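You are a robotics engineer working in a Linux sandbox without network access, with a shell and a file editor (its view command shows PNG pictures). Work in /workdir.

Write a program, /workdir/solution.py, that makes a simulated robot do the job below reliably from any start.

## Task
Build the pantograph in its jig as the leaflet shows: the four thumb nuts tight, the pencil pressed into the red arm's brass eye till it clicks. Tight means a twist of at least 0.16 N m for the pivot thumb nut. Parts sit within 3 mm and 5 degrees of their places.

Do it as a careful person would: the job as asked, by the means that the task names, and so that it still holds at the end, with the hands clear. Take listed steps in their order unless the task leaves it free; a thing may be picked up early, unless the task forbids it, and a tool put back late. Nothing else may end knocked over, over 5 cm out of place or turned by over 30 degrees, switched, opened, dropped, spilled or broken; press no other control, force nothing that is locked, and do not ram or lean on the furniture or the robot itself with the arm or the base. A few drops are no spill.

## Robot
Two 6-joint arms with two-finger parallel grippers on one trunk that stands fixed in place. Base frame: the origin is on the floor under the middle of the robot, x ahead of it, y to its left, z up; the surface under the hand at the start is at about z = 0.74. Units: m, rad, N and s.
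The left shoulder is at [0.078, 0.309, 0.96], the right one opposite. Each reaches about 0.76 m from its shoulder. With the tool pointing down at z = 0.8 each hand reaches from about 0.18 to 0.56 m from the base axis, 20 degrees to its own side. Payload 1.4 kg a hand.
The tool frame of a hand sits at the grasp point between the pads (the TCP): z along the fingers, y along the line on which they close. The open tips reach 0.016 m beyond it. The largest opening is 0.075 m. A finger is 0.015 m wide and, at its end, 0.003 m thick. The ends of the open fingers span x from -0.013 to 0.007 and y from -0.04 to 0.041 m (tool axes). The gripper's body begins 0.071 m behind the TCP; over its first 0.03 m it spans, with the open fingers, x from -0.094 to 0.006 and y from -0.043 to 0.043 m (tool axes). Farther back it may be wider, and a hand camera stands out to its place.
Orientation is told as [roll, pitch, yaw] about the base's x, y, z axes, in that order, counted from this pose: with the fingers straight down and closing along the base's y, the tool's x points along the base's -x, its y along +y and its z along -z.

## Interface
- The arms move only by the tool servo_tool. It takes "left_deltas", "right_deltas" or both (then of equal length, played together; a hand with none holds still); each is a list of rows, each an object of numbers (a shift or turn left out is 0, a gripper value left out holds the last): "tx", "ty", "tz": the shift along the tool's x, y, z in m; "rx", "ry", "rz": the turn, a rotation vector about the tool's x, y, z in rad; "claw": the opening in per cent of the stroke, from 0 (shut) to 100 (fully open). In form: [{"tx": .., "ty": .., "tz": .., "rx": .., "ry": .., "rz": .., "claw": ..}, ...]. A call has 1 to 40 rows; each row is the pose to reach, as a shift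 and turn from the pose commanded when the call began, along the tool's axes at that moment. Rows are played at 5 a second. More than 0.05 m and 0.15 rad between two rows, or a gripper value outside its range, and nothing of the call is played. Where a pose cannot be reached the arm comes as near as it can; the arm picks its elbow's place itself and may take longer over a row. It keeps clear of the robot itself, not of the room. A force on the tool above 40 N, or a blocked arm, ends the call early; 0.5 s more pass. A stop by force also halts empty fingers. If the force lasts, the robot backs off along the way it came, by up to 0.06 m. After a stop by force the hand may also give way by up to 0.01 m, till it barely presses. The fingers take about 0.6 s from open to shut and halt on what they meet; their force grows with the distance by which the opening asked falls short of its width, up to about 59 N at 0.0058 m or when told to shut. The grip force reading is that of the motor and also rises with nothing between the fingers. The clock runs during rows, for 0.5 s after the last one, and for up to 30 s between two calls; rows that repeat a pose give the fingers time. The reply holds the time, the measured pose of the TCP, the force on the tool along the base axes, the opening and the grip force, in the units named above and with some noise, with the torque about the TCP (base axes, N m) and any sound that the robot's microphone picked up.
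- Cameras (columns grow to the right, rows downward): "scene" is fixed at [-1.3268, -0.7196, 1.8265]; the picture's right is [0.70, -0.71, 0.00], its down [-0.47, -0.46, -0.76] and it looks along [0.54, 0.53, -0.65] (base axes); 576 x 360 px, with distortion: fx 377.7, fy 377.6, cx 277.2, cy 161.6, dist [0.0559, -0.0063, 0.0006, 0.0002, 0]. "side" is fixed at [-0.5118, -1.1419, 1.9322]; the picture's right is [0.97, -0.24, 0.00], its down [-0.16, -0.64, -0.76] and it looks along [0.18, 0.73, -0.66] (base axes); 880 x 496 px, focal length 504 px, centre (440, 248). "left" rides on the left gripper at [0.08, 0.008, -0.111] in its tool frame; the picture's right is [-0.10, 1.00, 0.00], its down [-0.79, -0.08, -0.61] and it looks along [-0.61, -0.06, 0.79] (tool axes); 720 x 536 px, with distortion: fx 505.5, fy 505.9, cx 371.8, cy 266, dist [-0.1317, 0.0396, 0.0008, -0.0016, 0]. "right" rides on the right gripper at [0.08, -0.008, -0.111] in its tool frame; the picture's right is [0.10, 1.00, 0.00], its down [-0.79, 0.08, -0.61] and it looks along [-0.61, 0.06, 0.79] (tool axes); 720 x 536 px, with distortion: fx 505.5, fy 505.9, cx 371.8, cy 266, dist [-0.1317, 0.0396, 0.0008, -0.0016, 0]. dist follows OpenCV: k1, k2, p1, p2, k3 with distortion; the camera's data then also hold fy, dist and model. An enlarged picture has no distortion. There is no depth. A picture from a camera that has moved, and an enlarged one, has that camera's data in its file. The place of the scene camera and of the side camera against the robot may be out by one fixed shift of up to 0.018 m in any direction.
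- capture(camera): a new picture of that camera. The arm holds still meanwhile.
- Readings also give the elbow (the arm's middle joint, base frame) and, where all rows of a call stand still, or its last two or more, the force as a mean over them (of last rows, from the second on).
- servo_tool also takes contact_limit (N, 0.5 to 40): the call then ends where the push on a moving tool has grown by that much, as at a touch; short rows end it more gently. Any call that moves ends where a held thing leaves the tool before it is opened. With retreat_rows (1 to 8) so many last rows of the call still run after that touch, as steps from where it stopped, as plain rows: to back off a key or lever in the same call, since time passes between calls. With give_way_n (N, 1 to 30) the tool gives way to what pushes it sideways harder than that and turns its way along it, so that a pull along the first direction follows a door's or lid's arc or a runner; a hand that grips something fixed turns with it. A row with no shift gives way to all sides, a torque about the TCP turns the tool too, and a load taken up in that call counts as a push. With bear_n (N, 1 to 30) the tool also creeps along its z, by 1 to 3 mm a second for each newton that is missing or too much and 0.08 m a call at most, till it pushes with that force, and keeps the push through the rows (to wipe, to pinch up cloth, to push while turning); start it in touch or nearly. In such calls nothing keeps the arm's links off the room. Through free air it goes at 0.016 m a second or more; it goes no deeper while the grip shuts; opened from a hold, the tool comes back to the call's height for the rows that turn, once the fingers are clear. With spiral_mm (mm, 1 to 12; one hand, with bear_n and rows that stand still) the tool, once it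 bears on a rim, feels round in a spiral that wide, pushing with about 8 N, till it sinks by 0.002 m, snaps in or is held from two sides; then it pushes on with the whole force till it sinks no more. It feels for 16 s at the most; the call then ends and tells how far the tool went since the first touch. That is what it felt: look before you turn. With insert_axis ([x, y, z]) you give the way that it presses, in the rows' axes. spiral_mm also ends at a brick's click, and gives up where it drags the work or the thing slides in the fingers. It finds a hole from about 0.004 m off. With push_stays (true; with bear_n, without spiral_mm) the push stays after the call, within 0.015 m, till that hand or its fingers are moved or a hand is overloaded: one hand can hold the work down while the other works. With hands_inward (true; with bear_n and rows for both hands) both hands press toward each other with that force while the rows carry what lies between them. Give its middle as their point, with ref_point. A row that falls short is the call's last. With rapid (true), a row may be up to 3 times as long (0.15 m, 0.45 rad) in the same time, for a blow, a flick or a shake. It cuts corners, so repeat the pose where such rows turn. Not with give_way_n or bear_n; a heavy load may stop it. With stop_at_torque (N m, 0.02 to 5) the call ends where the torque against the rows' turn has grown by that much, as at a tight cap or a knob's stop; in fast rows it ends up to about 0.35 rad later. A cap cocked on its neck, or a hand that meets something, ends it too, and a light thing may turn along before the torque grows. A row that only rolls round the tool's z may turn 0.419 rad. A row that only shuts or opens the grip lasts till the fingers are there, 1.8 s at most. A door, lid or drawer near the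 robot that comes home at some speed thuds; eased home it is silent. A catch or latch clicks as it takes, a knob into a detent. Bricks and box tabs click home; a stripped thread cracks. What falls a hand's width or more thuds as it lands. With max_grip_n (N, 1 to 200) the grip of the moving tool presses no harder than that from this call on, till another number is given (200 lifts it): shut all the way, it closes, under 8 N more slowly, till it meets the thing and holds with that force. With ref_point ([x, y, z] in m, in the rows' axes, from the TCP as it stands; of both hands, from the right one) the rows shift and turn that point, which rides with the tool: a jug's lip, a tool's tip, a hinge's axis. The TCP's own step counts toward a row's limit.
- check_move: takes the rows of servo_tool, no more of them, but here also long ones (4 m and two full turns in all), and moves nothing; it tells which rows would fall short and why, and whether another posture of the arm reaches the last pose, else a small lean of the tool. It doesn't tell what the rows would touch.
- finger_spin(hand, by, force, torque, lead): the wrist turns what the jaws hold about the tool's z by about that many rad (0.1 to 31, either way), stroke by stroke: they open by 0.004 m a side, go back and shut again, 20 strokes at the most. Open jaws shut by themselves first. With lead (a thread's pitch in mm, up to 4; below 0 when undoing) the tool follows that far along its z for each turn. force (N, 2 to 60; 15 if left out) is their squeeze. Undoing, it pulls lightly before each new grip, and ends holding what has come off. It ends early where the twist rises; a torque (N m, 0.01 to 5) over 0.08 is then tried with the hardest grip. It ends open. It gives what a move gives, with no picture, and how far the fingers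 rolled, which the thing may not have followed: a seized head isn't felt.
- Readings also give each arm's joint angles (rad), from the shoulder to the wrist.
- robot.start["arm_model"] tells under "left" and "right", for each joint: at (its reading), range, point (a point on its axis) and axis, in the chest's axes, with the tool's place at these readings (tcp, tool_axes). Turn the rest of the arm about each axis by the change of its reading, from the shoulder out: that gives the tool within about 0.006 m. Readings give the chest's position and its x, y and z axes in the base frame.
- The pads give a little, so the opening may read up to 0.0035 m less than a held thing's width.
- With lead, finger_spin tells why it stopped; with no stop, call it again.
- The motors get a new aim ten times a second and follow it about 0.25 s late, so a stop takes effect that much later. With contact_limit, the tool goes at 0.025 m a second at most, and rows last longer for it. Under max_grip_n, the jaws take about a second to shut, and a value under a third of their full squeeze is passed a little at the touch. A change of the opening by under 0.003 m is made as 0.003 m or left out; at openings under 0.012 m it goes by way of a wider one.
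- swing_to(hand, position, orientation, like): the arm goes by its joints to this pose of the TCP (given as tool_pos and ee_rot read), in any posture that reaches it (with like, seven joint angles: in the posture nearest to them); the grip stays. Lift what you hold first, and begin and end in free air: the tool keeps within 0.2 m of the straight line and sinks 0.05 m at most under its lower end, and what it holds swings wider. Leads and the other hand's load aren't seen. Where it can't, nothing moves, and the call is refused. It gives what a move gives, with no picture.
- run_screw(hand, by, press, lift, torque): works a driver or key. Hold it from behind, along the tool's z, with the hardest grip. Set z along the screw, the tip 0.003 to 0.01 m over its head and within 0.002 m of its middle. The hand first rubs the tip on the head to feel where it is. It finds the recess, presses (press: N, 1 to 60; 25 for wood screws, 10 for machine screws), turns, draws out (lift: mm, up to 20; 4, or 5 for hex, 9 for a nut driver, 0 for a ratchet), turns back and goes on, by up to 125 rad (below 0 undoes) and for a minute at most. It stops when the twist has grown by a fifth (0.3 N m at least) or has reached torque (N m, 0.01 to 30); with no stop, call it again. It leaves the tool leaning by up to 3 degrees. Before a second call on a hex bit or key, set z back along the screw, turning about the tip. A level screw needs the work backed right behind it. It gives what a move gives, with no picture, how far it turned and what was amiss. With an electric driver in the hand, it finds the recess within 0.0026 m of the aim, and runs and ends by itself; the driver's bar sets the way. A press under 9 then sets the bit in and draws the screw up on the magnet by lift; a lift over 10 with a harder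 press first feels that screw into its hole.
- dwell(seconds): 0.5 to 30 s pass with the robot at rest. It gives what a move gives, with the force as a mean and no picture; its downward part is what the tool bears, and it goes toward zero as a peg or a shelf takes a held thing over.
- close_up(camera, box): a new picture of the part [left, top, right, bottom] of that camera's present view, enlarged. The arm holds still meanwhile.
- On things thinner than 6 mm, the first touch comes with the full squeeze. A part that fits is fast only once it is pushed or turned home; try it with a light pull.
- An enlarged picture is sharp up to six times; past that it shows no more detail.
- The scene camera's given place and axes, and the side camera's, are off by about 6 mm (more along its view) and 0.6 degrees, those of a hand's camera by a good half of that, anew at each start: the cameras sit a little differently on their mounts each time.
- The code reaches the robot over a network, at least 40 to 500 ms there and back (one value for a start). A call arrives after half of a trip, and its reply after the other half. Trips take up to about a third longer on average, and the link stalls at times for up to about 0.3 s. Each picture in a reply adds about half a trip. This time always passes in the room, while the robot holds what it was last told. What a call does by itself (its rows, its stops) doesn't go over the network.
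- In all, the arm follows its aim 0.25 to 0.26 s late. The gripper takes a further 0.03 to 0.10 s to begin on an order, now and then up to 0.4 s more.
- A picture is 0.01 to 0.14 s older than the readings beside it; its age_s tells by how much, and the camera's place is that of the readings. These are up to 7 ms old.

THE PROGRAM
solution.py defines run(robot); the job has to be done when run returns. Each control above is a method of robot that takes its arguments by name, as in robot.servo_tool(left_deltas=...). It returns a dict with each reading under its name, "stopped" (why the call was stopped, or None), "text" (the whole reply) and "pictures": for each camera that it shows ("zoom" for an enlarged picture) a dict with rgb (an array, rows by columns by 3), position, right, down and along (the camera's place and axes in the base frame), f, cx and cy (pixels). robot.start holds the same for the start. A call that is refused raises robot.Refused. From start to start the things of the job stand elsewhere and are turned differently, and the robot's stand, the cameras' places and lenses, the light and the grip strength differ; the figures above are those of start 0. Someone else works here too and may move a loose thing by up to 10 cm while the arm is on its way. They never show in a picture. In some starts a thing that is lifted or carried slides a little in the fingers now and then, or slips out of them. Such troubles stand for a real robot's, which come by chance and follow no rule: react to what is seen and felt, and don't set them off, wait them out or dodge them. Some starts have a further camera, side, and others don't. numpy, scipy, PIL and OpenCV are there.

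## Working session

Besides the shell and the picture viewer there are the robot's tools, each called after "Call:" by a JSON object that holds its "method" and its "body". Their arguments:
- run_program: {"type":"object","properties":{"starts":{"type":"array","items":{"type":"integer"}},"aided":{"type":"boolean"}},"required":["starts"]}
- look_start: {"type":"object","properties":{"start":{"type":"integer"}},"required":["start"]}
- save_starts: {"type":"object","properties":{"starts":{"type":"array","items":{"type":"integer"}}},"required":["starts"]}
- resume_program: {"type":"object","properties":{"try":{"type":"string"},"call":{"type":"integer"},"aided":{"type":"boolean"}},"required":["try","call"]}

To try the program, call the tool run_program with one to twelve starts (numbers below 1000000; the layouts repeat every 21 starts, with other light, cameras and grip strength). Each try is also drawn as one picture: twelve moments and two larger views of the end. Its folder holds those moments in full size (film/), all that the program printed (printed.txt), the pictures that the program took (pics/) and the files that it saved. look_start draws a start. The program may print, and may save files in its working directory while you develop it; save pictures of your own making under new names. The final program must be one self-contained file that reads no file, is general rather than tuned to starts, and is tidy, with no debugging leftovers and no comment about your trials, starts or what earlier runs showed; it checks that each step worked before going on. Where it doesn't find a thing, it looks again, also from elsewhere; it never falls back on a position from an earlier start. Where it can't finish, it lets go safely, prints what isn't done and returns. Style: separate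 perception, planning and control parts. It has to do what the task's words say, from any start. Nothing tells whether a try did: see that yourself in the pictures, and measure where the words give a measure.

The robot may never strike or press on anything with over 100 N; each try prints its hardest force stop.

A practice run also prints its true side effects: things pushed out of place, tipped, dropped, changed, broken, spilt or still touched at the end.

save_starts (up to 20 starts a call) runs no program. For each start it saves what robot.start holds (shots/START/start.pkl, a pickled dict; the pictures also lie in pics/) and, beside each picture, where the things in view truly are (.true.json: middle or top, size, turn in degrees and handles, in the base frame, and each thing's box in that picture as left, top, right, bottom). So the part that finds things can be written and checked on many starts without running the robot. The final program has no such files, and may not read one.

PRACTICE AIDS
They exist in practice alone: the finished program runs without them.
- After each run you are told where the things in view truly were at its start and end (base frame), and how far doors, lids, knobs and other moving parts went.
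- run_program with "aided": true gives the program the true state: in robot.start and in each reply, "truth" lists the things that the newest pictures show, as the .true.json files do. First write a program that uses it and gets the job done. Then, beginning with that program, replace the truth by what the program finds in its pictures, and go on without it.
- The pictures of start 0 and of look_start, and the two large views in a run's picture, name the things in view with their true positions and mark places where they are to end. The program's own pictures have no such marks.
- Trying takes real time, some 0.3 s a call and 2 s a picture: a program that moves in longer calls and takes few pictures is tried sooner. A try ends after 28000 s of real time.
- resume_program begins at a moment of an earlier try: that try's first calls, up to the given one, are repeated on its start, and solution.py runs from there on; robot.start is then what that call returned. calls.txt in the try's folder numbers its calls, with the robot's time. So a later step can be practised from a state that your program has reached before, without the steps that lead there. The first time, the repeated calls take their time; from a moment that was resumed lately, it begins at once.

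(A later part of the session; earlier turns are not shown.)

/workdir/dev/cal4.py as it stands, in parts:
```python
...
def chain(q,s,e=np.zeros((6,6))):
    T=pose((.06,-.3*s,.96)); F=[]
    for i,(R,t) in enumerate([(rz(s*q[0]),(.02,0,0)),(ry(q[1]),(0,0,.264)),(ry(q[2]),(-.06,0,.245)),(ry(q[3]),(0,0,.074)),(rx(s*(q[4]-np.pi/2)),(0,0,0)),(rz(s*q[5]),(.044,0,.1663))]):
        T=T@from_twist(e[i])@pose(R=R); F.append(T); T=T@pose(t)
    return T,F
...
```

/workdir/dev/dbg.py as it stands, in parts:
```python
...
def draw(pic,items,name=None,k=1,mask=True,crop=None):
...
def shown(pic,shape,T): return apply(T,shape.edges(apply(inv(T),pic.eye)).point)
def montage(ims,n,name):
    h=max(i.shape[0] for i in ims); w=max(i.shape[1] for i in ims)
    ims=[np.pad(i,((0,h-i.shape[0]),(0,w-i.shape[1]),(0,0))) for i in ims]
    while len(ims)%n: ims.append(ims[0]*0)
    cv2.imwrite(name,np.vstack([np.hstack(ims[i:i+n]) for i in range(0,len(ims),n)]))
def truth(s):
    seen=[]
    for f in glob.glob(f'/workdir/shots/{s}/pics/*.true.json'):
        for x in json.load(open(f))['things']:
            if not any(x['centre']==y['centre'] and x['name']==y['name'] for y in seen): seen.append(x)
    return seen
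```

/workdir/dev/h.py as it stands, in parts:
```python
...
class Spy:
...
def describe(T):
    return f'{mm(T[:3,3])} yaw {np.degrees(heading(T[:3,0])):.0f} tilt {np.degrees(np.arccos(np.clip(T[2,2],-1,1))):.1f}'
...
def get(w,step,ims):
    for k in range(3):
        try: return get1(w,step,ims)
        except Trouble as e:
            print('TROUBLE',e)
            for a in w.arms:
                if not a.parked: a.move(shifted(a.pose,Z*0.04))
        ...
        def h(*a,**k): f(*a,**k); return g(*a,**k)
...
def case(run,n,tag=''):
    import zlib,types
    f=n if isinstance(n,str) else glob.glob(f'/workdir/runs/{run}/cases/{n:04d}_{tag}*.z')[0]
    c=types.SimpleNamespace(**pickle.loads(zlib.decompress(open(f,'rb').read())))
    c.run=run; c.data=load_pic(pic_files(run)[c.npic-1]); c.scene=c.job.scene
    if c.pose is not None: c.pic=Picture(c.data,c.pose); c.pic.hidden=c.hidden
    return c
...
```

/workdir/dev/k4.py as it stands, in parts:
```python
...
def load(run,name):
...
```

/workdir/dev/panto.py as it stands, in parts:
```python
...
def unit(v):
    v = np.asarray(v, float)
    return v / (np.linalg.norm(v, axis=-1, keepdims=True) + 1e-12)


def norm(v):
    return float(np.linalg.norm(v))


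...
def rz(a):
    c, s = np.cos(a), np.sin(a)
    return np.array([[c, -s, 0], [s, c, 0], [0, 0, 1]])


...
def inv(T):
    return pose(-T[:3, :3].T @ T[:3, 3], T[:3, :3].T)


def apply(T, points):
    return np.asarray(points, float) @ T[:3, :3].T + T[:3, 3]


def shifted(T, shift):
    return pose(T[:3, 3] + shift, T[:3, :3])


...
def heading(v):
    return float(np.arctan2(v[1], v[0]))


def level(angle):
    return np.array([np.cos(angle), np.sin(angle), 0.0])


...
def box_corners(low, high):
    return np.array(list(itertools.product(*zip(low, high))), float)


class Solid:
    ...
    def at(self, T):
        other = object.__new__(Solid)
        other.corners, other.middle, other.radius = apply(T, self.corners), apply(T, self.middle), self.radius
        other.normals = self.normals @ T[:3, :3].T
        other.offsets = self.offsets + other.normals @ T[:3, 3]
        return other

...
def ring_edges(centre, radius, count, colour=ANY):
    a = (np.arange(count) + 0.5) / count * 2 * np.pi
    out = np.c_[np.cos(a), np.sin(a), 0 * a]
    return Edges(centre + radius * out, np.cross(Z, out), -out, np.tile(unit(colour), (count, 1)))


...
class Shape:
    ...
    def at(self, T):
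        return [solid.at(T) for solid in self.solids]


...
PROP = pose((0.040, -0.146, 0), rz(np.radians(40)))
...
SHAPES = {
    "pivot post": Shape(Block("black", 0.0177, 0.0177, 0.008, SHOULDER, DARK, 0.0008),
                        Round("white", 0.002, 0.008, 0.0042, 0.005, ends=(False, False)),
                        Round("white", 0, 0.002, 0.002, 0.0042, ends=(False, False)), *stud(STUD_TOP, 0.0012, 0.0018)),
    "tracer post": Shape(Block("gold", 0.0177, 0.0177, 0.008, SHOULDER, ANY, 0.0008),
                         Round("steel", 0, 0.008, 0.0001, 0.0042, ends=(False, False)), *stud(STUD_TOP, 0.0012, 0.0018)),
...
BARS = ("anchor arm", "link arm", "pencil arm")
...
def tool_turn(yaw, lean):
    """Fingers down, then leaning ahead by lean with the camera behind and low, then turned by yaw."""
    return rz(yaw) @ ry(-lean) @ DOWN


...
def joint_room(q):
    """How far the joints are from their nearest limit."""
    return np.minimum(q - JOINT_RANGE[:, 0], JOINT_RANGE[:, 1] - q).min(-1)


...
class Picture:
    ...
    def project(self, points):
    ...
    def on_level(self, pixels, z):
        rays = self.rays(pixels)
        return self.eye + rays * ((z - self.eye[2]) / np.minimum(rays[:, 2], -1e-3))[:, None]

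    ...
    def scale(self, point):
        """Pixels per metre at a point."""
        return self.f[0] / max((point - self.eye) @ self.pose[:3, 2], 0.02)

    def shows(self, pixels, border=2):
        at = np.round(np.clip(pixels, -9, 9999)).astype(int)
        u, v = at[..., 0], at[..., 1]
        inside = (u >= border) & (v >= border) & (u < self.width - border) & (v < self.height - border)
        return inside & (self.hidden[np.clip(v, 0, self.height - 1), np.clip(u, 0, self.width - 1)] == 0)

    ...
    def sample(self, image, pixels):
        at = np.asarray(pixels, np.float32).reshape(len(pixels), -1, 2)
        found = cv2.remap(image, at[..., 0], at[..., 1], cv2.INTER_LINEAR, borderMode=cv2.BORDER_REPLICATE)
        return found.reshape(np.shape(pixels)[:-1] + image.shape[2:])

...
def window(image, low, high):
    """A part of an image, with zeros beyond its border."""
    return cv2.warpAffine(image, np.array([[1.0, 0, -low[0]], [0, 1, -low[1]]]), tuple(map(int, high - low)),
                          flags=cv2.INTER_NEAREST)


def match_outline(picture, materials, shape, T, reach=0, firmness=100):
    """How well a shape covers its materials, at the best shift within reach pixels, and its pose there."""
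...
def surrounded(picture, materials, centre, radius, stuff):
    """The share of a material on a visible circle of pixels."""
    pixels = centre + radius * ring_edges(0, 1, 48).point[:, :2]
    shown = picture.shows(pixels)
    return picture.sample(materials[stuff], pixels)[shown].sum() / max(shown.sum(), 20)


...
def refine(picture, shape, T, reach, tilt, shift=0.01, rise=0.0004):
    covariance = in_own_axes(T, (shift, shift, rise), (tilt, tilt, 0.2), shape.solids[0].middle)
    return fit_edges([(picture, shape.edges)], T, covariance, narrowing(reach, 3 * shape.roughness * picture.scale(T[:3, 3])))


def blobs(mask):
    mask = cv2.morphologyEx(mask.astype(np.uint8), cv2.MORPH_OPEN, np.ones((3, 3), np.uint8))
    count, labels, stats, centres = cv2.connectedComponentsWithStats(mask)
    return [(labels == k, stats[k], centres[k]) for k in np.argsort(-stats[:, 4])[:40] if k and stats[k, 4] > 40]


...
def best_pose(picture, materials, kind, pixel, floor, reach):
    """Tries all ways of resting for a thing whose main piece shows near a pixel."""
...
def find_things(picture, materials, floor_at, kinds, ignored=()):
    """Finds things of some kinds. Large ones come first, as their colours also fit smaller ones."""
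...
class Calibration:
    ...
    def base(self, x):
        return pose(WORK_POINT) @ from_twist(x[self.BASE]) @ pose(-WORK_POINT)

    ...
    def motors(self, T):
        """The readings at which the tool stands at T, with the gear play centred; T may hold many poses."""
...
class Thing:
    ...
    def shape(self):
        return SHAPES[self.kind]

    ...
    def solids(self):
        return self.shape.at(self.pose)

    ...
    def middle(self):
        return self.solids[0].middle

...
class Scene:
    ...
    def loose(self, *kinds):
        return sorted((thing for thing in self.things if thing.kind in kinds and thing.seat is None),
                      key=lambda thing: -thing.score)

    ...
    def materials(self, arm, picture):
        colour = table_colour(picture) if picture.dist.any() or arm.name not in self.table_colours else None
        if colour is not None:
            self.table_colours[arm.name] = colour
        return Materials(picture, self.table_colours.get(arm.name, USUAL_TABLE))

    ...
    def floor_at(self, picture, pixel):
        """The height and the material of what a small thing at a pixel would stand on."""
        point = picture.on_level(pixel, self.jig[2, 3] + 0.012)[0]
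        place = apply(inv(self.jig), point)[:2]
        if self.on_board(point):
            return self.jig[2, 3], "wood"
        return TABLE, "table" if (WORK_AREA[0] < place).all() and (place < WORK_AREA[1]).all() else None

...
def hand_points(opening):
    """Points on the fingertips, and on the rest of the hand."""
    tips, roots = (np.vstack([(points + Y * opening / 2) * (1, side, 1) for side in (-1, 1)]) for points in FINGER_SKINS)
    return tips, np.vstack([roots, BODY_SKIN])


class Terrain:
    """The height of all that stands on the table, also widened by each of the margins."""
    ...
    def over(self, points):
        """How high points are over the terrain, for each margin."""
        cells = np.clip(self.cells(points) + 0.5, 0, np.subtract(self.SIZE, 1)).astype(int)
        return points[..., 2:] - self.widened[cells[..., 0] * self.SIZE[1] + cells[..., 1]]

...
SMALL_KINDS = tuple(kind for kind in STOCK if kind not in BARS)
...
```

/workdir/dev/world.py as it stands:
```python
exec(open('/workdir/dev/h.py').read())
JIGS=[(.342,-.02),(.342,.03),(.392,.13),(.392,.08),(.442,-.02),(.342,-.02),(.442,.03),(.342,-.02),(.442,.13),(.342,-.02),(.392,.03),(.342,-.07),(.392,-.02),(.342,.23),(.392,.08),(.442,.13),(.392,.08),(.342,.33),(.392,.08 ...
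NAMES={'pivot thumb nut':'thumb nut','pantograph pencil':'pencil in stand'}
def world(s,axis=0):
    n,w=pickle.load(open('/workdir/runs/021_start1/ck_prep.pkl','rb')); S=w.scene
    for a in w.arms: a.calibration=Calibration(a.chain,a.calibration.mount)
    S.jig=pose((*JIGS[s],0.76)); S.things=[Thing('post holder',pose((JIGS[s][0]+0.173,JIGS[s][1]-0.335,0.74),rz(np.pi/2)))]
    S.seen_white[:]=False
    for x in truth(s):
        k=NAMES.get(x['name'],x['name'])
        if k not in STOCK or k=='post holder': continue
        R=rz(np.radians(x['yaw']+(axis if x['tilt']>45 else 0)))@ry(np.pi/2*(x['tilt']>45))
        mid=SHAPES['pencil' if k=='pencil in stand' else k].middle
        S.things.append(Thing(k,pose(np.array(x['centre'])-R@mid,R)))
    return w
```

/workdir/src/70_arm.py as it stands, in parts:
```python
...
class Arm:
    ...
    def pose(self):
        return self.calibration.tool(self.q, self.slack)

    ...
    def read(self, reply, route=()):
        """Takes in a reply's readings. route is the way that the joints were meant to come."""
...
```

```bash
cd /workdir; python - <<'E'
import pickle
d=pickle.load(open('shots/0/start.pkl','rb')); print(d['arm_model']['right']['range'])
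E
cat > dev/p4.py <<'E'
exec(open('/workdir/dev/h.py').read())
run,ck,kind=sys.argv[1:4]
n,job=pickle.load(open(f'/workdir/runs/{run}/ck_{ck}.pkl','rb')); S=job.scene
t=max(S.loose(kind),key=lambda t:t.middle[0]); print(describe(t.pose), np.round(t.pose[:3,2],2))
ter=Terrain(S,t); arm=job.arms[0]; sh=apply(arm.calibration.base(arm.calibration.x),arm.chain.shoulder)
az=heading(t.middle-sh); print('r',norm((t.middle-sh)[:2]),np.degrees(az))
top=apply(t.pose,t.shape.corners)[:,2].max()
for spin in (0,-.4,.4,-.75,.75,-1.1,1.1,-1.57,1.57):
    txt=f'spin {spin:5.2f}'
    for below in (0.0,0.004,0.008):
        best=(-1,0,0)
        for lean in range(40,85,1):
          for yaw in (0,-.15,.15):
            R=tool_turn(az+yaw,np.radians(lean))@rz(spin)
            d=np.arange(-0.05,0.04,0.001)
            P=np.r_[t.middle[:2],top-below]+d[:,None]*level(az)-R@(0,0,0.013)
            T=np.tile(pose(R=R),(len(d),1,1)); T[:,:3,3]=P
            ok=joint_room(arm.calibration.motors(T))>0
            if not ok.any(): continue
            k=np.flatnonzero(ok)[-1]
            body=ter.over(apply(T[k],hand_points(0.018)[1]))[:,1].min()
            if body>0.002 and d[k]>best[0]: best=(d[k],lean,yaw)
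        txt+=f' | {below*1000:.0f} below: past {best[0]*1000:4.0f} L{best[1]} y{best[2]:5.2f}'
    print(txt)
E
python dev/p4.py 047_start46 116 'anchor block' > /tmp/a.txt & python dev/p4.py 047_start44 122 'pivot post'; python dev/p4.py 047_start48 172 'pivot post'; wait; cat /tmp/a.txt
```

```text
[[-2.58309, 3.01942], [-1.53589, 2.05949], [0.0, 0.0], [0.03491, 3.05433], [-1.53589, 1.53589], [0.03491, 3.10669], [-2.05949, 2.05949]]
[ 742.9 -103.7  739.8] yaw 35 tilt 0.6 [ 0. -0.  1.]
r 0.7617743833036368 11.367776091006117
spin  0.00 | 0 below: past  -11 L71 y 0.00 | 4 below: past  -13 L70 y 0.00 | 8 below: past  -32 L63 y-0.15
spin -0.40 | 0 below: past  -24 L64 y 0.15 | 4 below: past  -26 L66 y-0.15 | 8 below: past  -29 L65 y-0.15
spin  0.40 | 0 below: past  -16 L71 y 0.15 | 4 below: past  -18 L70 y 0.15 | 8 below: past  -22 L68 y 0.15
spin -0.75 | 0 below: past   -3 L73 y 0.15 | 4 below: past  -15 L66 y 0.15 | 8 below: past  -17 L65 y 0.15
spin  0.75 | 0 below: past  -11 L68 y-0.15 | 4 below: past  -13 L67 y-0.15 | 8 below: past  -15 L66 y-0.15
spin -1.10 | 0 below: past    6 L80 y 0.15 | 4 below: past    5 L79 y 0.15 | 8 below: past    4 L79 y 0.15
spin  1.10 | 0 below: past    4 L76 y-0.15 | 4 below: past    2 L75 y-0.15 | 8 below: past    1 L74 y-0.15
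spin -1.57 | 0 below: past    6 L76 y 0.15 | 4 below: past    5 L76 y 0.15 | 8 below: past    4 L76 y 0.15
spin  1.57 | 0 below: past    6 L76 y-0.15 | 4 below: past    5 L76 y-0.15 | 8 below: past    4 L75 y-0.15
[719.2 -10.8 748.7] yaw 21 tilt 89.5 [ 0.9 -0.5  0. ]
r 0.7424030386865883 25.47545459099268
spin  0.00 | 0 below: past  -37 L52 y 0.00 | 4 below: past  -44 L50 y 0.00 | 8 below: past  -48 L49 y 0.00
spin -0.40 | 0 below: past  -34 L52 y 0.15 | 4 below: past  -41 L50 y 0.15 | 8 below: past -1000 L0 y 0.00
spin  0.40 | 0 below: past  -34 L52 y-0.15 | 4 below: past  -41 L50 y-0.15 | 8 below: past -1000 L0 y 0.00
spin -0.75 | 0 below: past  -25 L53 y 0.15 | 4 below: past  -47 L46 y 0.15 | 8 below: past -1000 L0 y 0.00
spin  0.75 | 0 below: past  -25 L53 y-0.15 | 4 below: past  -47 L46 y-0.15 | 8 below: past -1000 L0 y 0.00
spin -1.10 | 0 below: past   -6 L57 y 0.15 | 4 below: past  -14 L54 y 0.15 | 8 below: past -1000 L0 y 0.00
spin  1.10 | 0 below: past   -6 L57 y-0.15 | 4 below: past  -44 L44 y-0.15 | 8 below: past -1000 L0 y 0.00
spin -1.57 | 0 below: past    1 L56 y 0.15 | 4 below: past  -18 L48 y 0.15 | 8 below: past -1000 L0 y 0.00
spin  1.57 | 0 below: past    1 L56 y-0.15 | 4 below: past   -8 L52 y-0.15 | 8 below: past -1000 L0 y 0.00
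[ 810.2 -268.5  739.5] yaw 30 tilt 1.0 [-0.  0.  1.]
r 0.7518259479900441 2.591859680657745
spin  0.00 | 0 below: past   -5 L68 y 0.00 | 4 below: past   -7 L67 y 0.00 | 8 below: past  -12 L65 y 0.00
spin -0.40 | 0 below: past  -11 L67 y-0.15 | 4 below: past  -16 L65 y-0.15 | 8 below: past  -19 L64 y-0.15
spin  0.40 | 0 below: past  -10 L68 y 0.15 | 4 below: past  -12 L67 y 0.15 | 8 below: past  -16 L65 y 0.15
spin -0.75 | 0 below: past   -2 L66 y 0.15 | 4 below: past   -7 L64 y 0.15 | 8 below: past   -9 L63 y 0.15
spin  0.75 | 0 below: past   -5 L65 y-0.15 | 4 below: past   -7 L64 y-0.15 | 8 below: past   -9 L63 y-0.15
spin -1.10 | 0 below: past   16 L79 y 0.15 | 4 below: past   14 L76 y 0.15 | 8 below: past   12 L74 y 0.15
spin  1.10 | 0 below: past   13 L74 y-0.15 | 4 below: past   10 L72 y-0.15 | 8 below: past    9 L71 y-0.15
spin -1.57 | 0 below: past   16 L75 y 0.15 | 4 below: past   15 L74 y 0.15 | 8 below: past   14 L74 y 0.15
spin  1.57 | 0 below: past   16 L75 y-0.15 | 4 below: past   15 L75 y-0.15 | 8 below: past   14 L74 y-0.15
```

```bash
cd /workdir; cat dev/plugs.py; python dev/plugs.py '047*' | cut -c1-230
```

```text
import sys,re,glob,numpy as np
SE={'far':(214.5,0),'left':(107.2,90),'right':(107.2,-90),'tracer':(0,0),'anchor':(0,180)}
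tot=ok=0
for f in sorted(glob.glob(f'/workdir/runs/{sys.argv[1]}/printed.txt')):
    step=None; out=[]; line=''
    for l in open(f):
        m=re.search(r'STEP (.*)',l)
        if m: step=m.group(1).strip(); continue
        if step not in SE: continue
        m=re.search(r' pick .* (left|right) (final|RELAY) \S+ (\S+) .*-> .* L(\d+) y(\S+)',l)
        if m:
            final=m.group(2)=='final'
            if line: out.append(line)
            line=f'{step:6} {m.group(1)[0]} w{float(m.group(3))*1000:.0f} L{m.group(4)}:' if final else ''
        m=re.search(r'work \[(.*?)\] tilt (\S+) \[(.*?)\]',l)
        if m and line:
            p=np.array(m.group(1).split(),float)-(*SE[step],0); h=16 if step=='anchor' else 8.85
            if abs(p[:2]).max()<30: 
                d=abs(p[:2])-h
                line+=f' ({d[0]:.0f},{d[1]:.0f},{p[2]:.1f})'
        m=re.search(r'seated .* (\S+) \d+ \[(.*)\]',l)
        if m and line: line+=f' S{m.group(1)}/{m.group(2).split()[2]}'
        if not l.startswith('[') and line: line+=' !!'+l.strip()[-30:]
    if line: out.append(line)
    print(f.split('/')[-2]); print('\n'.join('  '+o for o in out))
047_start33
  far    r w18 L41: (1,-1,-12.1) S0.88/0.4
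  left   r w6 L28: (2,-1,-11.3) S0.96/-0.3
  right  r w6 L58: (0,-1,-9.4) S0.8/0.1
  anchor l w32 L10: (-2,1,-14.7) S0.93/-1.1
  tracer r w6 L58: !!st does not go into its socket
  tracer r w18 L28: !!racer post is not where it was
  tracer l w6 L58: (3,4,-1.1) (-0,1,-10.0) S0.77/-0.
047_start34
  far    l w18 L10: (3,4,-4.9) (5,3,-5.0) (5,4,-4.9) (-1,-1,-12.4) S0.76/0.5
  left   l w18 L0: (3,4,-5.0) (6,3,-5.1) (6,4,-5.0) (2,3,-5.4) (2,3,-5.9) !!d pose is now the measured one
  left   l w18 L0: (5,4,-5.7) (6,4,-6.0) S0.47/2. S0.41/8.8 S0.41/9.6 !!post does not sit in its place
  right  l w18 L0: (3,4,-5.2) (6,3,-5.8) S0.49/8.4 S0.55/-1.
  left   l w18 L0: (3,4,-4.4) (6,3,-5.1) (7,4,-5.4) (1,3,-6.2) S0.3/8.5 S0.44/-3.4 S0.32/8. !!post does not sit in its place
  left   l w18 L20: (0,0,-5.4) (-1,-0,-7.1) S0.94/0.3
  anchor l w32 L20: (-1,-0,-20.6) S1.0/-1.1
  tracer l w6 L44: (-2,1,-2.0) (0,0,-10.7) S0.98/2.4
047_start35
  far    r w6 L46: (1,-2,-12.1) S0.96/-0.3
  left   r w6 L46: (-1,-1,-11.0) S0.98/-0.3
  right  l w6 L58: (0,-0,-9.1) S0.79/0.2
  anchor r w6 L41: (2,-1,-16.8) S0.81/3.7 !!lock does not sit in its place
  anchor l w32 L0: (-0,1,-17.6) S0.89/-0.4
  tracer l w6 L58: !!to 0.0167 m on the tracer post
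  tracer l w6 L58: (0,-1,-8.5) S0.91/0.1
047_start36
  far    l w18 L41: (0,-1,-11.6) S0.88/-0.1
  left   l w18 L46: (1,-1,-8.2) S0.96/0.
  right  r w18 L41: (1,-1,-9.4) S0.95/-0.1
  anchor l w32 L0: (-1,-0,-19.7) S0.99/-1.2
  tracer l w6 L44: (6,3,-4.5) (11,4,-3.0) (3,2,-9.5) S0.75/5.9 !!post does not sit in its place
  tracer l w18 L0: (2,4,-5.8) (9,5,-5.4) (8,3,-6.9) S0.42/-1.8 S0.47/7.8 S0.45/7.9 !!post does not sit in its place
  tracer l w18 L0: !!st does not go into its socket
  tracer l w6 L58: (1,-0,-9.1) S0.8/-0.
047_start37
  far    l w18 L41: (2,2,-3.8) (4,4,-3.6) (3,3,-3.3) (-0,-0,-10.8) S0.86/-0.3
  left   l w18 L46: (0,-0,-6.5) S0.86/0.2
  right  r w6 L41: (1,-1,-10.2) S0.91/0.
  anchor l w32 L0: (-1,0,-18.5) S0.99/-1.3
  tracer l w6 L44: (-2,-0,-2.6) (5,2,-4.5) (4,2,-9.5) S0.76/5.8 !!post does not sit in its place
  tracer l w18 L0: (3,4,-4.2) (7,4,-4.5) (-1,-0,-12.2) S0.88/-0.4
047_start38
  left   l w18 L20: (-0,-0,-9.3) S0.94/-0.4
  right  l w6 L54: (1,-0,-9.4) S0.97/0.
  far    l w6 L58: (-1,0,-9.3) S0.84/0.4 !!chor: no anchor block is found !!chor: no anchor block is found
  tracer l w6 L44: (-2,-1,-1.5) (1,1,-2.7) (0,3,-8.0) S0.96/3. !!post does not sit in its place
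  tracer l w18 L0: (14,10,-6.3) S0.49/9. S0.61/-3.5 !!chor: no anchor block is found !!chor: no anchor block is found !!'right joint', 'tracer joint']
047_start39
  far    l w18 L50: (2,-0,-10.3) S0.85/0.
  left   r w6 L41: (2,-2,-13.1) S0.98/-0.4
  right  r w6 L48: (2,-0,-6.7) S1.0/-0.2
  anchor l w32 L0: (-2,0,-19.2) S0.94/-2.2 !!eback (most recent call last): !! "<string>", line 204, in play !!panto.py", line 2466, in build !!self.perform(step) !!~~~~~~~~~~~~^^^^^^ !!ile "<string>", line 106, in g !!nto.py", li
047_start40
  far    r w18 L41: !!st does not go into its socket
  far    l w18 L46: (1,-1,-11.3) S0.67/-0.6
  left   r w18 L35: (0,-1,-9.2) S0.92/-0.2
  right  r w6 L44: (-1,-1,-10.1) S0.75/0.5
  anchor r w6 L54: (0,-1,-16.4) S0.87/-0.2 !!d pose is now the measured one
  tracer l w6 L58: (1,0,-6.7) S0.82/0.3
047_start41
  far    r w6 L46: (1,-1,-10.5) S0.95/-0.3
  left   r w6 L41: (0,-0,-10.9) S0.95/-0.2
  right  r w18 L41: (-0,-0,-9.1) S0.89/-0.3
  anchor r w32 L46: (1,3,-18.6) S0.83/0.3 !!racer: no tracer post is found !!racer: no tracer post is found !!racer: no tracer post is found !!racer: no tracer post is found !!'right joint', 'tracer joint']
047_start44
  far    l w6 L54: (0,-1,-9.6) S0.74/-0.2
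  left   l w6 L58: (2,0,-10.2) S0.91/0.5 !!cannot be brought to its place !!cannot be brought to its place !!cannot be brought to its place !!cannot be brought to its place !!'right joint', 'tracer joint']
047_start46
  far    r w18 L50: (-1,-0,-9.4) S0.86/0.3
  left   r w18 L46: (2,0,-10.5) S0.91/0.2
  right  r w18 L50: (1,-1,-8.9) S0.91/0.3 !!cannot be brought to its place !!cannot be brought to its place !!eback (most recent call last): !! "<string>", line 204, in play !!panto.py", line 2466, in build !!self.perform(step) !!
047_start48
  far    l w6 L50: (1,-1,-11.0) S0.96/-0.3
  left   r w6 L58: (3,3,-1.4) (2,4,-1.8) (-1,0,-9.8) S0.77/-0. !!cannot be brought to its place !!cannot be brought to its place !!cannot be brought to its place !!cannot be brought to its place !!'right joint', 'tracer joint']
```

```bash
cd /workdir; cat dev/t4.py dev/s1.py dev/mp.py dev/mo.py; ls runs/043_start1/cases | head -3; ls runs/047_start*/cases/*search* | wc -l
```

```text
exec(open('/workdir/dev/t3.py').read().replace("if __name__=='__main__'","if 0"))
exec(open('/workdir/src/40_parts.py').read())
def true_pose(x):
    kind=KIND.get(x['name'],x['name'])
    if kind not in SHAPES: return None,None
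    R=rz(np.radians(x['yaw']))
    return kind,pose(x['centre'],R)
KIND['pantograph pencil']='pencil in stand'; KIND['pencil stand']='x'; tot={}; ims=[]; tt=0; n=0; ref0=None
for s,i,jig,G,p,ok in pictures():
    ref=table_colour(p)
    if ref is None: ref=ref0
    ref0=ref
    t=time.time(); M=Materials(p,ref); F=[]
    def floor_at(px):
        q=apply(inv(jig),p.on_level(px,TABLE+.03)[0])
        if not(-.2<q[0]<.5 and -.75<q[1]<.5) : return TABLE,None
        return (TABLE+.018,'wood') if (BOARD[0,:2]<q[:2]).all() and (q[:2]<BOARD[2,:2]).all() else (TABLE,'table')
    F=find_things(p,M,floor_at,SHAPES)
    tt+=time.time()-t; n+=1
    TT=[(k,G@T,x) for x in truth(s) for k,T in [true_pose(x)] if k]
    used=set()
    for f in F:
        m=apply(f.pose,SHAPES[f.kind].middle)
        c=[(norm(T[:3,3]-m),j) for j,(k,T,x) in enumerate(TT) if k==f.kind]
        if not c and f.kind in('post holder','pencil stand'): continue
        d,j=min(c) if c else (9,None); st=tot.setdefault(f.kind,dict(ok=[],fp=[],miss=0))
        if d<.012: used.add(j); st['ok'].append((d*1e3,f.score))
        else:
            st['fp'].append((s,i,round(f.score,2),round(d*1e3)))
            im=draw(p,[(shown(p,SHAPES[f.kind],f.pose),(0,0,255))],k=2,crop=(m,90)); cv2.putText(im,f'FP{s}/{i} {f.kind[:8]} {f.score:.2f}',(2,14),0,.45,(255,0,255),1); ims.append(im)
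    for j,(k,T,x) in enumerate(TT):
        pts=apply(T,box_corners(-np.array(x['size'])/2,np.array(x['size'])/2))
        if j not in used and p.shows(p.project(pts)).all() and p.shows(p.project(T[:3,3])):
            tot.setdefault(k,dict(ok=[],fp=[],miss=0))['miss']+=1
            im=draw(p,[],k=2,crop=(T[:3,3],90)); cv2.putText(im,f'MISS{s}/{i} {k[:8]}',(2,14),0,.45,(255,255,0),1); ims.append(im)
for k,st in tot.items():
    o=np.array(st['ok']).reshape(-1,2); print(f'{k:13} ok',len(o),'err',np.percentile(o[:,0],[50,90]) if len(o) else '','score',np.percentile(o[:,1]*100,[5,50]) if len(o) else '','fp',len(st['fp']),'miss',st['miss'])
print(tt/n)
montage(ims[:66],11,'m1.png')
exec(open('/workdir/dev/h.py').read())
# s1.py run kind x y : all search cases that show a point; crops and diagnosis
run,kind=sys.argv[1],sys.argv[2]; p=np.array([float(sys.argv[3]),float(sys.argv[4]),0.755]); ims=[]
for f in sorted(glob.glob(f'/workdir/runs/{run}/cases/*_search.z'))[:int(sys.argv[5]) if len(sys.argv)>5 else 30]:
    c=case(run,f); px=c.pic.project(p)
    if not(0<px[0]<720 and 0<px[1]<536) or (p-c.pic.eye)@c.pic.pose[:3,2]<0: continue
    M=c.scene.materials(c.arm,c.pic)
    found=find_compact(c.pic,M,kind,lambda q:c.scene.floor_at(c.pic,q))
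    print(c.n,c.arm.name,px.astype(int),'hid',not c.pic.shows(px),'d',round(norm(p-c.pic.eye),2),[(np.round(x.pose[:2,3]*1000).astype(int).tolist(),round(x.score,2)) for x in found],c.scene.floor_at(c.pic,px))
    lo=px.astype(int)-70; a=window(c.pic.rgb,lo,lo+140)[::-1,::-1,::-1]; b=window(M[SHAPES[kind].pieces[0].stuff],lo,lo+140)[::-1,::-1]
    im=np.vstack([a,np.repeat((b*255).astype(np.uint8)[...,None],3,2)]).copy(); cv2.putText(im,str(c.n),(3,14),0,0.5,(255,0,255),1); ims.append(im)
cv2.imwrite('/workdir/m1.png',cv2.resize(np.hstack(ims[:12]),None,fx=1.1,fy=1.1))
exec(open('/workdir/dev/h.py').read())
# mp.py cols width run:callnumber,...   raw pictures by call number
cols,w=int(sys.argv[1]),int(sys.argv[2]); ims=[]
for a in sys.argv[3:]:
    run,ns=a.split(':')
    if '_' not in run: run=sorted(glob.glob(f'/workdir/runs/*_start{run}'))[-1].split('/')[-1]
    calls=[n for n,name,kw,r in pickle.load(open(f'/workdir/runs/{run}/log.pkl','rb')) if name in('capture','close_up')]
    fs=pic_files(run)
    for n in ns.split(','):
        k=max(i for i,c in enumerate(calls) if c<=int(n))
        im=cv2.imread(fs[k])[::-1,::-1]; im=cv2.resize(im,(w,w*536//720),interpolation=cv2.INTER_AREA); cv2.putText(im,f'{run[4:]} {calls[k]}',(5,20),0,0.6,(255,0,255),2); ims.append(im)
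while len(ims)%cols: ims.append(ims[0]*0)
cv2.imwrite('/workdir/m1.png',np.vstack([np.hstack(ims[i:i+cols]) for i in range(0,len(ims),cols)]))
import cv2,numpy as np,sys,glob
# mo.py cols width run:n[,n..] ...
cols,w=int(sys.argv[1]),int(sys.argv[2]); ims=[]
for a in sys.argv[3:]:
    run,ns=a.split(':')
    if '_' not in run: run=sorted(glob.glob(f'/workdir/runs/*_start{run}'))[-1].split('/')[-1]
    for n in ns.split(','):
        f=glob.glob(f'/workdir/runs/{run}/o/{int(n):04d}_*.jpg')[0]
        im=cv2.imread(f); im=cv2.resize(im,(w,w*536//720),interpolation=cv2.INTER_AREA); cv2.putText(im,f'{run[4:]} {n}',(5,20),0,0.6,(255,0,255),2); ims.append(im)
while len(ims)%cols: ims.append(ims[0]*0)
cv2.imwrite('/workdir/m1.png',np.vstack([np.hstack(ims[i:i+cols]) for i in range(0,len(ims),cols)]))
0019_search.z
0021_search.z
0023_search.z
646
```

```bash
cd /workdir; cat > dev/t9.py <<'E'
"""Detector regression on the first survey of runs: t9.py part parts [run globs]"""
exec(open('/workdir/dev/world.py').read())
part,parts=int(sys.argv[1]),int(sys.argv[2]); out=[]
runs=sorted(r for g in (sys.argv[3:] or ['043*','047*']) for r in glob.glob('/workdir/runs/'+g))
for R in runs[part::parts]:
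    run=R.split('/')[-1]; s=int(run.split('start')[1])%21
    for f in sorted(glob.glob(R+'/cases/*_search.z')):
        c=case(run,f)
        if c.job.ready: break
        S=c.scene; G=S.jig@inv(pose((*JIGS[s],0.76))); p=c.pic; M=S.materials(c.arm,p); t0=time.time()
        F=[x for x in find_things(p,M,lambda q:S.floor_at(p,q),SMALL_KINDS,SHAPES['prop'].at(S.jig@PROP)) if x.kind not in BARS and x.kind!='post holder']
        dt=time.time()-t0
        TT=[(NAMES.get(x['name'],x['name']),apply(G,x['centre']),x) for x in truth(s)]; TT=[x for x in TT if x[0] in SMALL_KINDS and x[0]!='post holder']
        used=set()
        for x in F:
            m=apply(x.pose,SHAPES['pencil' if x.kind=='pencil in stand' else x.kind].middle); d=norm(m-p.eye)
            if d>0.5: continue
            k=[j for j,(kind,q,_) in enumerate(TT) if kind==x.kind and norm(q-m)<0.028]
            wrong=bool(k) and (TT[k[0]][2]['tilt']>45)!=(x.pose[2,2]<0.7)
            used|=set(k); im=draw(p,[(shown(p,SHAPES[x.kind],x.pose),(0,0,255))],k=1,mask=False,crop=(m,60))
            out.append(dict(run=run,n=c.n,what='pose' if wrong else 'ok' if k else 'fp',kind=x.kind,score=x.score,d=d,im=im,id=k and k[0],dt=dt))
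        for j,(kind,q,x) in enumerate(TT):
            pts=q+box_corners(-np.ones(3)*0.012,np.ones(3)*0.012)
            if j not in used and p.shows(p.project(pts)).all() and norm(q-p.eye)<0.48 and (q-p.eye)@p.pose[:3,2]>0:
                out.append(dict(run=run,n=c.n,what='miss',kind=kind,score=0,d=norm(q-p.eye),im=draw(p,[],k=1,crop=(q,60)),id=j,dt=dt))
pickle.dump(out,open(f'/tmp/t9_{part}.pkl','wb'))
E
cat > dev/t9s.py <<'E'
exec(open('/workdir/dev/h.py').read())
O=sum((pickle.load(open(f,'rb')) for f in sorted(glob.glob('/tmp/t9_*.pkl'))),[])
for kind in SMALL_KINDS:
    o=[x for x in O if x['kind']==kind]
    if o: print(f'{kind:16}',dict(Counter(x['what'] for x in o)),'ok scores',np.percentile([x['score']*100 for x in o if x['what']=='ok'],[2,10,50]),'fp',sorted(round(x['score']*100) for x in o if x['what']=='fp')[::-1][:12])
print('time',np.mean([x['dt'] for x in O]))
ims=[]
for what in sys.argv[1:] or ('miss','fp','pose'):
    for x in sorted((x for x in O if x['what']==what),key=lambda x:(x['kind'],-x['score'])):
        im=x['im'].copy(); cv2.putText(im,f"{x['run'][9:]}/{x['n']} {x['kind'][:3]}",(2,12),0,.42,(255,255,0) if what=='miss' else (255,0,255),1); cv2.putText(im,f"{what} {x['score']:.2f} d{x['d']:.2f}",(2,115),0,.4,(255,255,255),1); ims.append(im)
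montage(ims[:117],13,'/workdir/m1.png')
E
cat > dev/t9 <<'E'
export OMP_NUM_THREADS=1 OPENBLAS_NUM_THREADS=1; cd /workdir; rm -f /tmp/t9_*.pkl
python dev/t9.py 0 2 "$@" & python dev/t9.py 1 2 "$@"; wait; python dev/t9s.py
E
chmod +x dev/t9; time dev/t9
```

```text
pivot post       {'ok': 245, 'miss': 24} ok scores [61.9 67.1 80.7] fp []
tracer post      {'ok': 79, 'fp': 1, 'miss': 2} ok scores [63.6 67.8 78.7] fp [64]
anchor block     {'ok': 77, 'miss': 6} ok scores [60.7 66.  82.3] fp []
thumb nut        {'ok': 330, 'fp': 4} ok scores [66.7 77.5 85.3] fp [83, 83, 61, 60]
pencil in stand  {'ok': 52} ok scores [61.7 66.4 79.7] fp []
time 1.958446462852199
real	4m53.744s
user	9m10.053s
sys	0m0.850s
```

View /workdir/m1.png

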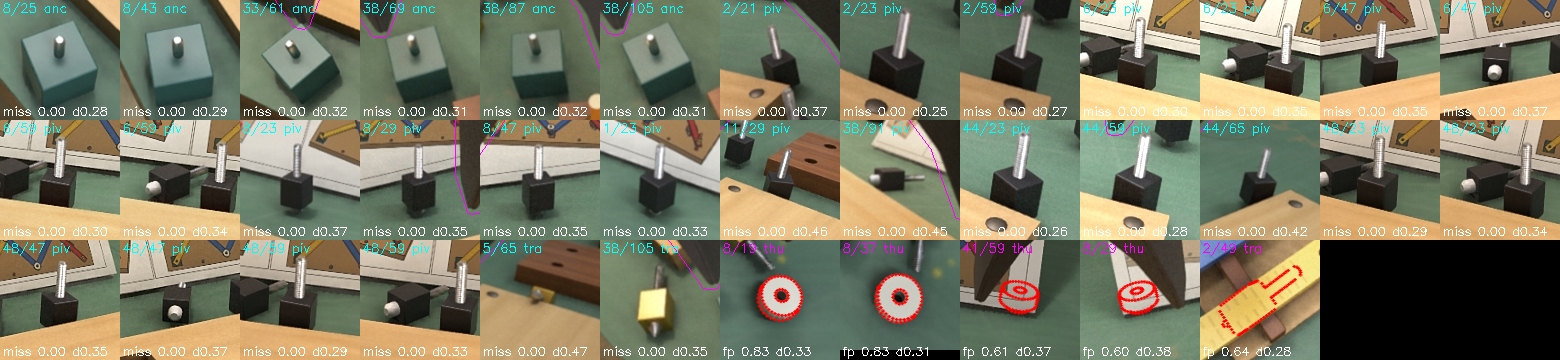

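```bash
cd /workdir; cp /tmp/t9_0.pkl /tmp/base9_0.pk; cp /tmp/t9_1.pkl /tmp/base9_1.pk; cat > dev/t10.py <<'E'
exec(open('/workdir/dev/world.py').read())
np.set_printoptions(precision=2)
O=sum((pickle.load(open(f,'rb')) for f in sorted(glob.glob('/tmp/base9_*.pk'))),[])
for x in O:
    if x['what']!='miss': continue
    run=x['run']; s=int(run.split('start')[1])%21; c=case(run,x['n'],'search'); S=c.scene; G=S.jig@inv(pose((*JIGS[s],0.76))); p=c.pic; M=S.materials(c.arm,p)
    TT=[(NAMES.get(t['name'],t['name']),apply(G,t['centre']),t) for t in truth(s)]; TT=[t for t in TT if t[0] in SMALL_KINDS and t[0]!='post holder']
    kind,q,_=TT[x['id']]; shape=SHAPES[kind]; px=p.project(q)
    B=blobs(M[shape.pieces[0].stuff]>0.5)
    if not B: print(run,x['n'],kind,'no blobs'); continue
    _,(_,_,w,h,area),centre=min(B,key=lambda b:np.linalg.norm(np.argwhere(b[0])[:,::-1]-px,axis=1).min())
    floor,ground=S.floor_at(p,centre); size=p.scale(p.on_level(centre,floor)[0])*shape.solids[0].radius
    sur=surrounded(p,M,centre,max(w,h)/2+0.3*size,ground) if ground else -1
    f=best_pose(p,M,kind,centre,floor,int(max(0.5*size,max(w,h)/2-0.5*size)))
    txt=''
    if f:
        fit=refine(p,shape,f.pose,3,0.02); txt=f'score {f.score:.2f} cover {match_outline(p,M,shape,f.pose,1).cover:.2f} sup {fit.support:.2f} off {norm(apply(f.pose,shape.middle)-q)*1000:.0f} up {f.pose[2,2]:.1f}'
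    print(run[4:],x['n'],kind[:6],f'off {norm(centre-px):.0f} area {area/size**2:.1f} ext {max(w,h)/size:.1f} {ground} sur {sur:.2f}',txt)
E
python dev/t10.py
```

```text
start2 21 pivot  off 11 area 1.5 ext 1.9 wood sur 0.16 score 0.55 cover 0.54 sup 0.52 off 45 up 1.0
start2 23 pivot  off 12 area 1.4 ext 1.5 wood sur 0.27 score 0.42 cover 0.40 sup 0.45 off 40 up 1.0
start2 59 pivot  off 10 area 1.3 ext 1.5 wood sur 0.25 score 0.38 cover 0.37 sup 0.41 off 44 up 1.0
start6 23 pivot  off 5 area 7.1 ext 12.8 table sur 0.09 score 0.61 cover 0.72 sup 0.40 off 48 up -0.0
start6 23 pivot  off 32 area 7.1 ext 12.8 table sur 0.09 score 0.61 cover 0.72 sup 0.40 off 4 up -0.0
start6 47 pivot  off 52 area 5.3 ext 8.8 table sur 0.10 score 0.59 cover 0.62 sup 0.52 off 10 up 1.0
start6 47 pivot  off 19 area 5.3 ext 8.8 table sur 0.10 score 0.59 cover 0.62 sup 0.52 off 50 up 1.0
start6 59 pivot  off 7 area 6.5 ext 11.9 table sur 0.08 score 0.76 cover 0.79 sup 0.71 off 51 up -0.0
start6 59 pivot  off 33 area 6.5 ext 11.9 table sur 0.08 score 0.76 cover 0.79 sup 0.71 off 1 up -0.0
start8 23 pivot  off 35 area 4.7 ext 11.4 table sur 0.12 score 0.82 cover 0.74 sup 0.94 off 2 up 1.0
start8 25 anchor off 25 area 0.9 ext 1.4 table sur 0.76 
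start8 29 pivot  off 40 area 4.2 ext 10.4 table sur 0.18 score 0.84 cover 0.80 sup 0.91 off 2 up 1.0
start8 43 anchor off 23 area 1.2 ext 1.8 table sur 0.75 score 0.56 cover 0.47 sup 0.66 off 0 up 1.0
start8 47 pivot  off 41 area 4.9 ext 14.5 table sur 0.16 score 0.80 cover 0.79 sup 0.80 off 3 up 1.0
start33 61 anchor off 5 area 0.0 ext 0.2 table sur 0.56 
start1 23 pivot  off 65 area 4.3 ext 13.5 table sur 0.14 score 0.78 cover 0.77 sup 0.77 off 2 up 1.0
start11 29 pivot  off 4 area 1.4 ext 1.6 wood sur 0.32 score 0.41 cover 0.45 sup 0.39 off 32 up 1.0
start5 65 tracer off 10 area 0.6 ext 1.2 wood sur 0.34 
start38 69 anchor off 7 area 0.0 ext 0.3 table sur 0.23 
start38 87 anchor off 6 area 0.1 ext 0.4 table sur 0.58 
start38 91 pivot  off 7 area 1.3 ext 1.6 wood sur 0.31 score 0.40 cover 0.38 sup 0.45 off 134 up 1.0
start38 105 tracer off 15 area 1.1 ext 1.5 table sur 0.76 score 0.54 cover 0.36 sup 0.83 off 1 up -0.0
start38 105 anchor off 6 area 0.0 ext 0.3 table sur 0.28 
start44 23 pivot  off 12 area 1.5 ext 1.5 wood sur 0.26 score 0.43 cover 0.42 sup 0.47 off 40 up 1.0
start44 59 pivot  off 10 area 1.3 ext 1.5 wood sur 0.25 score 0.43 cover 0.40 sup 0.47 off 40 up 1.0
start44 65 pivot  off 10 area 1.8 ext 1.7 table sur 0.59 score 0.57 cover 0.62 sup 0.48 off 2 up 1.0
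start48 23 pivot  off 27 area 5.6 ext 5.8 table sur 0.15 score 0.73 cover 0.76 sup 0.67 off 50 up 0.0
start48 23 pivot  off 5 area 5.6 ext 5.8 table sur 0.15 score 0.73 cover 0.76 sup 0.67 off 1 up 0.0
start48 47 pivot  off 50 area 5.3 ext 8.6 table sur 0.10 score 0.62 cover 0.63 sup 0.61 off 11 up 1.0
start48 47 pivot  off 21 area 5.3 ext 8.6 table sur 0.10 score 0.62 cover 0.63 sup 0.61 off 50 up 1.0
start48 59 pivot  off 22 area 3.1 ext 6.0 table sur 0.07 score 0.65 cover 0.65 sup 0.63 off 8 up 1.0
start48 59 pivot  off 16 area 3.3 ext 4.8 table sur 0.08 score 0.78 cover 0.81 sup 0.75 off 1 up 0.0
```

```bash
cd /workdir; cat > dev/t11.py <<'E'
exec(open('/workdir/dev/world.py').read())
np.set_printoptions(precision=2)
O=sum((pickle.load(open(f,'rb')) for f in sorted(glob.glob('/tmp/base9_*.pk'))),[])
O=[x for x in O if x['kind']=='anchor block']; O.sort(key=lambda x:x['score']); ims=[]
for x in O[:22]+O[-3:]:
    run=x['run']; s=int(run.split('start')[1])%21; c=case(run,x['n'],'search'); S=c.scene; G=S.jig@inv(pose((*JIGS[s],0.76))); p=c.pic; M=S.materials(c.arm,p)
    t=[t for t in truth(s) if t['name']=='anchor block'][0]; shape=SHAPES['anchor block']
    T=G@pose((*t['centre'][:2],TABLE),rz(np.radians(t['yaw'])))
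    fit=max((refine(p,shape,shifted(T,(dx,dy,0)),8,0.02) for dx in (-.008,0,.008) for dy in (-.008,0,.008)),key=lambda f:f.support); T=fit.pose
    def ch(pts): 
        px=p.project(apply(T,pts)); return np.array([np.median(p.sample(M.channels[k],px)) for k in('light','red','blue','cyan')])
    g=np.linspace(-.011,.011,5); top=ch([(a,b,.03) for a in g for b in g]); e=apply(inv(T),p.eye); k=np.argmax(abs(e[:2]))
    side=ch([np.roll((np.sign(e[k])*.016,a),k).tolist()+[z] for a in g for z in(.008,.015,.022)]); ring=ch(ring_edges(0*Z,0.05,24).point)
    print(run[4:],x['n'],x['what'],f"{x['score']:.2f} sup {fit.support:.2f} elev {np.degrees(np.arcsin(unit(e)[2])):.0f}",'top',top,'side',side,'table',ring,S.table_colours[c.arm.name].astype(int))
    px=p.project(apply(T,shape.middle)); lo=px.astype(int)-70; a=window(p.rgb,lo,lo+140)[::-1,::-1,::-1]; b=window(M['teal'],lo,lo+140)[::-1,::-1]; d=np.clip(window(M.channels['cyan'],lo,lo+140)[::-1,::-1]*4+.3,0,1)
    ims.append(np.vstack([a]+[np.repeat((v*255).astype(np.uint8)[...,None],3,2) for v in (b,d)]))
montage(ims[:22],11,'m1.png')
E
python dev/t11.py
```

```text
start8 25 miss 0.00 sup 0.74 elev 66 top [0.15 0.08 0.13 0.05] side [-0.62 -0.28  0.08  0.36] table [-0.16  0.3  -0.08 -0.38] [105 132 112]
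start8 43 miss 0.00 sup 0.60 elev 67 top [0.17 0.07 0.13 0.06] side [-0.65 -0.3   0.09  0.39] table [-0.07  0.28 -0.04 -0.32] [106 132 112]
start33 61 miss 0.00 sup 0.71 elev 64 top [0.29 0.08 0.13 0.05] side [-0.82 -0.26  0.06  0.32] table [ 0.09  0.32 -0.06 -0.38] [103 122  98]
start38 69 miss 0.00 sup 0.71 elev 60 top [ 0.06  0.1   0.1  -0.  ] side [-1.05 -0.27  0.07  0.34] table [-0.07  0.04 -0.02 -0.05] [113 135 107]
start38 87 miss 0.00 sup 0.68 elev 57 top [0.   0.07 0.1  0.03] side [-1.03 -0.26  0.07  0.34] table [-0.13  0.05 -0.01 -0.06] [108 130 103]
start38 105 miss 0.00 sup 0.63 elev 61 top [0.13 0.1  0.11 0.  ] side [-0.95 -0.28  0.08  0.36] table [-0.09  0.04 -0.02 -0.06] [113 134 107]
start39 33 ok 0.60 sup 0.86 elev 52 top [ 0.01 -0.05  0.14  0.2 ] side [-0.87 -0.2  -0.03  0.16] table [-0.11  0.29 -0.04 -0.33] [61 74 62]
start33 33 ok 0.60 sup 0.95 elev 57 top [-0.42 -0.01  0.13  0.17] side [-0.86 -0.19 -0.02  0.17] table [-0.06  0.27 -0.03 -0.3 ] [81 98 79]
start33 43 ok 0.61 sup 0.87 elev 61 top [0.19 0.06 0.13 0.07] side [-0.92 -0.28  0.06  0.34] table [ 0.08  0.32 -0.08 -0.41] [103 123  98]
start33 69 ok 0.61 sup 0.82 elev 56 top [-0.28  0.01  0.16  0.15] side [-0.99 -0.22 -0.06  0.16] table [-0.06  0.26 -0.03 -0.29] [70 84 69]
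start0 19 ok 0.63 sup 0.66 elev 72 top [0.19 0.05 0.16 0.11] side [-0.74 -0.17 -0.02  0.16] table [0.05 0.02 0.02 0.  ] [ 91 122 110]
start0 55 ok 0.65 sup 0.70 elev 73 top [0.17 0.05 0.15 0.11] side [-0.75 -0.18 -0.02  0.17] table [0.04 0.01 0.01 0.  ] [ 81 109  99]
start34 25 ok 0.65 sup 0.75 elev 74 top [-0.14 -0.01  0.12  0.13] side [-0.25 -0.06  0.11  0.18] table [-0.17  0.01  0.   -0.01] [ 99 119 101]
start41 29 ok 0.65 sup 0.79 elev 23 top [-0.25 -0.11  0.1   0.22] side [-0.85 -0.27  0.04  0.31] table [-0.09  0.02 -0.   -0.  ] [ 85 113  96]
start48 39 ok 0.66 sup 0.92 elev 34 top [-0.21 -0.15  0.1   0.25] side [-0.92 -0.19  0.04  0.22] table [-0.04  0.   -0.   -0.  ] [ 90 108  84]
start34 55 ok 0.68 sup 0.76 elev 59 top [0.17 0.04 0.12 0.09] side [-0.89 -0.26  0.05  0.3 ] table [ 0.07  0.04 -0.   -0.02] [ 87 107  90]
start7 57 ok 0.68 sup 0.67 elev 62 top [-0.29 -0.08  0.14  0.22] side [-0.96 -0.21  0.02  0.22] table [-0.28  0.01  0.02  0.01] [105 128  98]
start37 51 ok 0.72 sup 0.71 elev 66 top [-0.44  0.02  0.1   0.09] side [-1.27 -0.25 -0.04  0.21] table [-0.25  0.31 -0.1  -0.4 ] [ 98 118 101]
start36 33 ok 0.72 sup 0.83 elev 55 top [ 0.05 -0.06  0.15  0.21] side [-1.02 -0.16 -0.06  0.08] table [ 0.03  0.25 -0.03 -0.29] [ 93 111  85]
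start0 37 ok 0.72 sup 0.73 elev 78 top [0.1  0.02 0.16 0.13] side [-0.54 -0.04  0.    0.03] table [0.02 0.02 0.03 0.01] [ 91 123 110]
start36 51 ok 0.73 sup 0.76 elev 57 top [ 0.   -0.06  0.14  0.2 ] side [-0.96 -0.14 -0.04  0.09] table [-0.02  0.26 -0.03 -0.3 ] [111 133 102]
start3 33 ok 0.73 sup 0.67 elev 78 top [-0.04 -0.05  0.1   0.15] side [-0.51 -0.02 -0.03 -0.02] table [ 0.14  0.28 -0.05 -0.33] [ 88 110  91]
start7 37 ok 0.93 sup 1.00 elev 57 top [-0.14 -0.16  0.1   0.25] side [-0.93 -0.19  0.    0.19] table [-0.11 -0.   -0.02 -0.  ] [ 96 115  89]
start10 19 ok 0.94 sup 0.65 elev 82 top [-0.04 -0.05  0.12  0.17] side [-0.38 -0.01  0.01  0.02] table [0.   0.01 0.02 0.  ] [66 91 82]
start41 23 ok 0.94 sup 0.98 elev 42 top [-0.19 -0.18  0.1   0.28] side [-1.01 -0.22  0.04  0.27] table [-0.16  0.   -0.01 -0.  ] [ 89 111  90]
```

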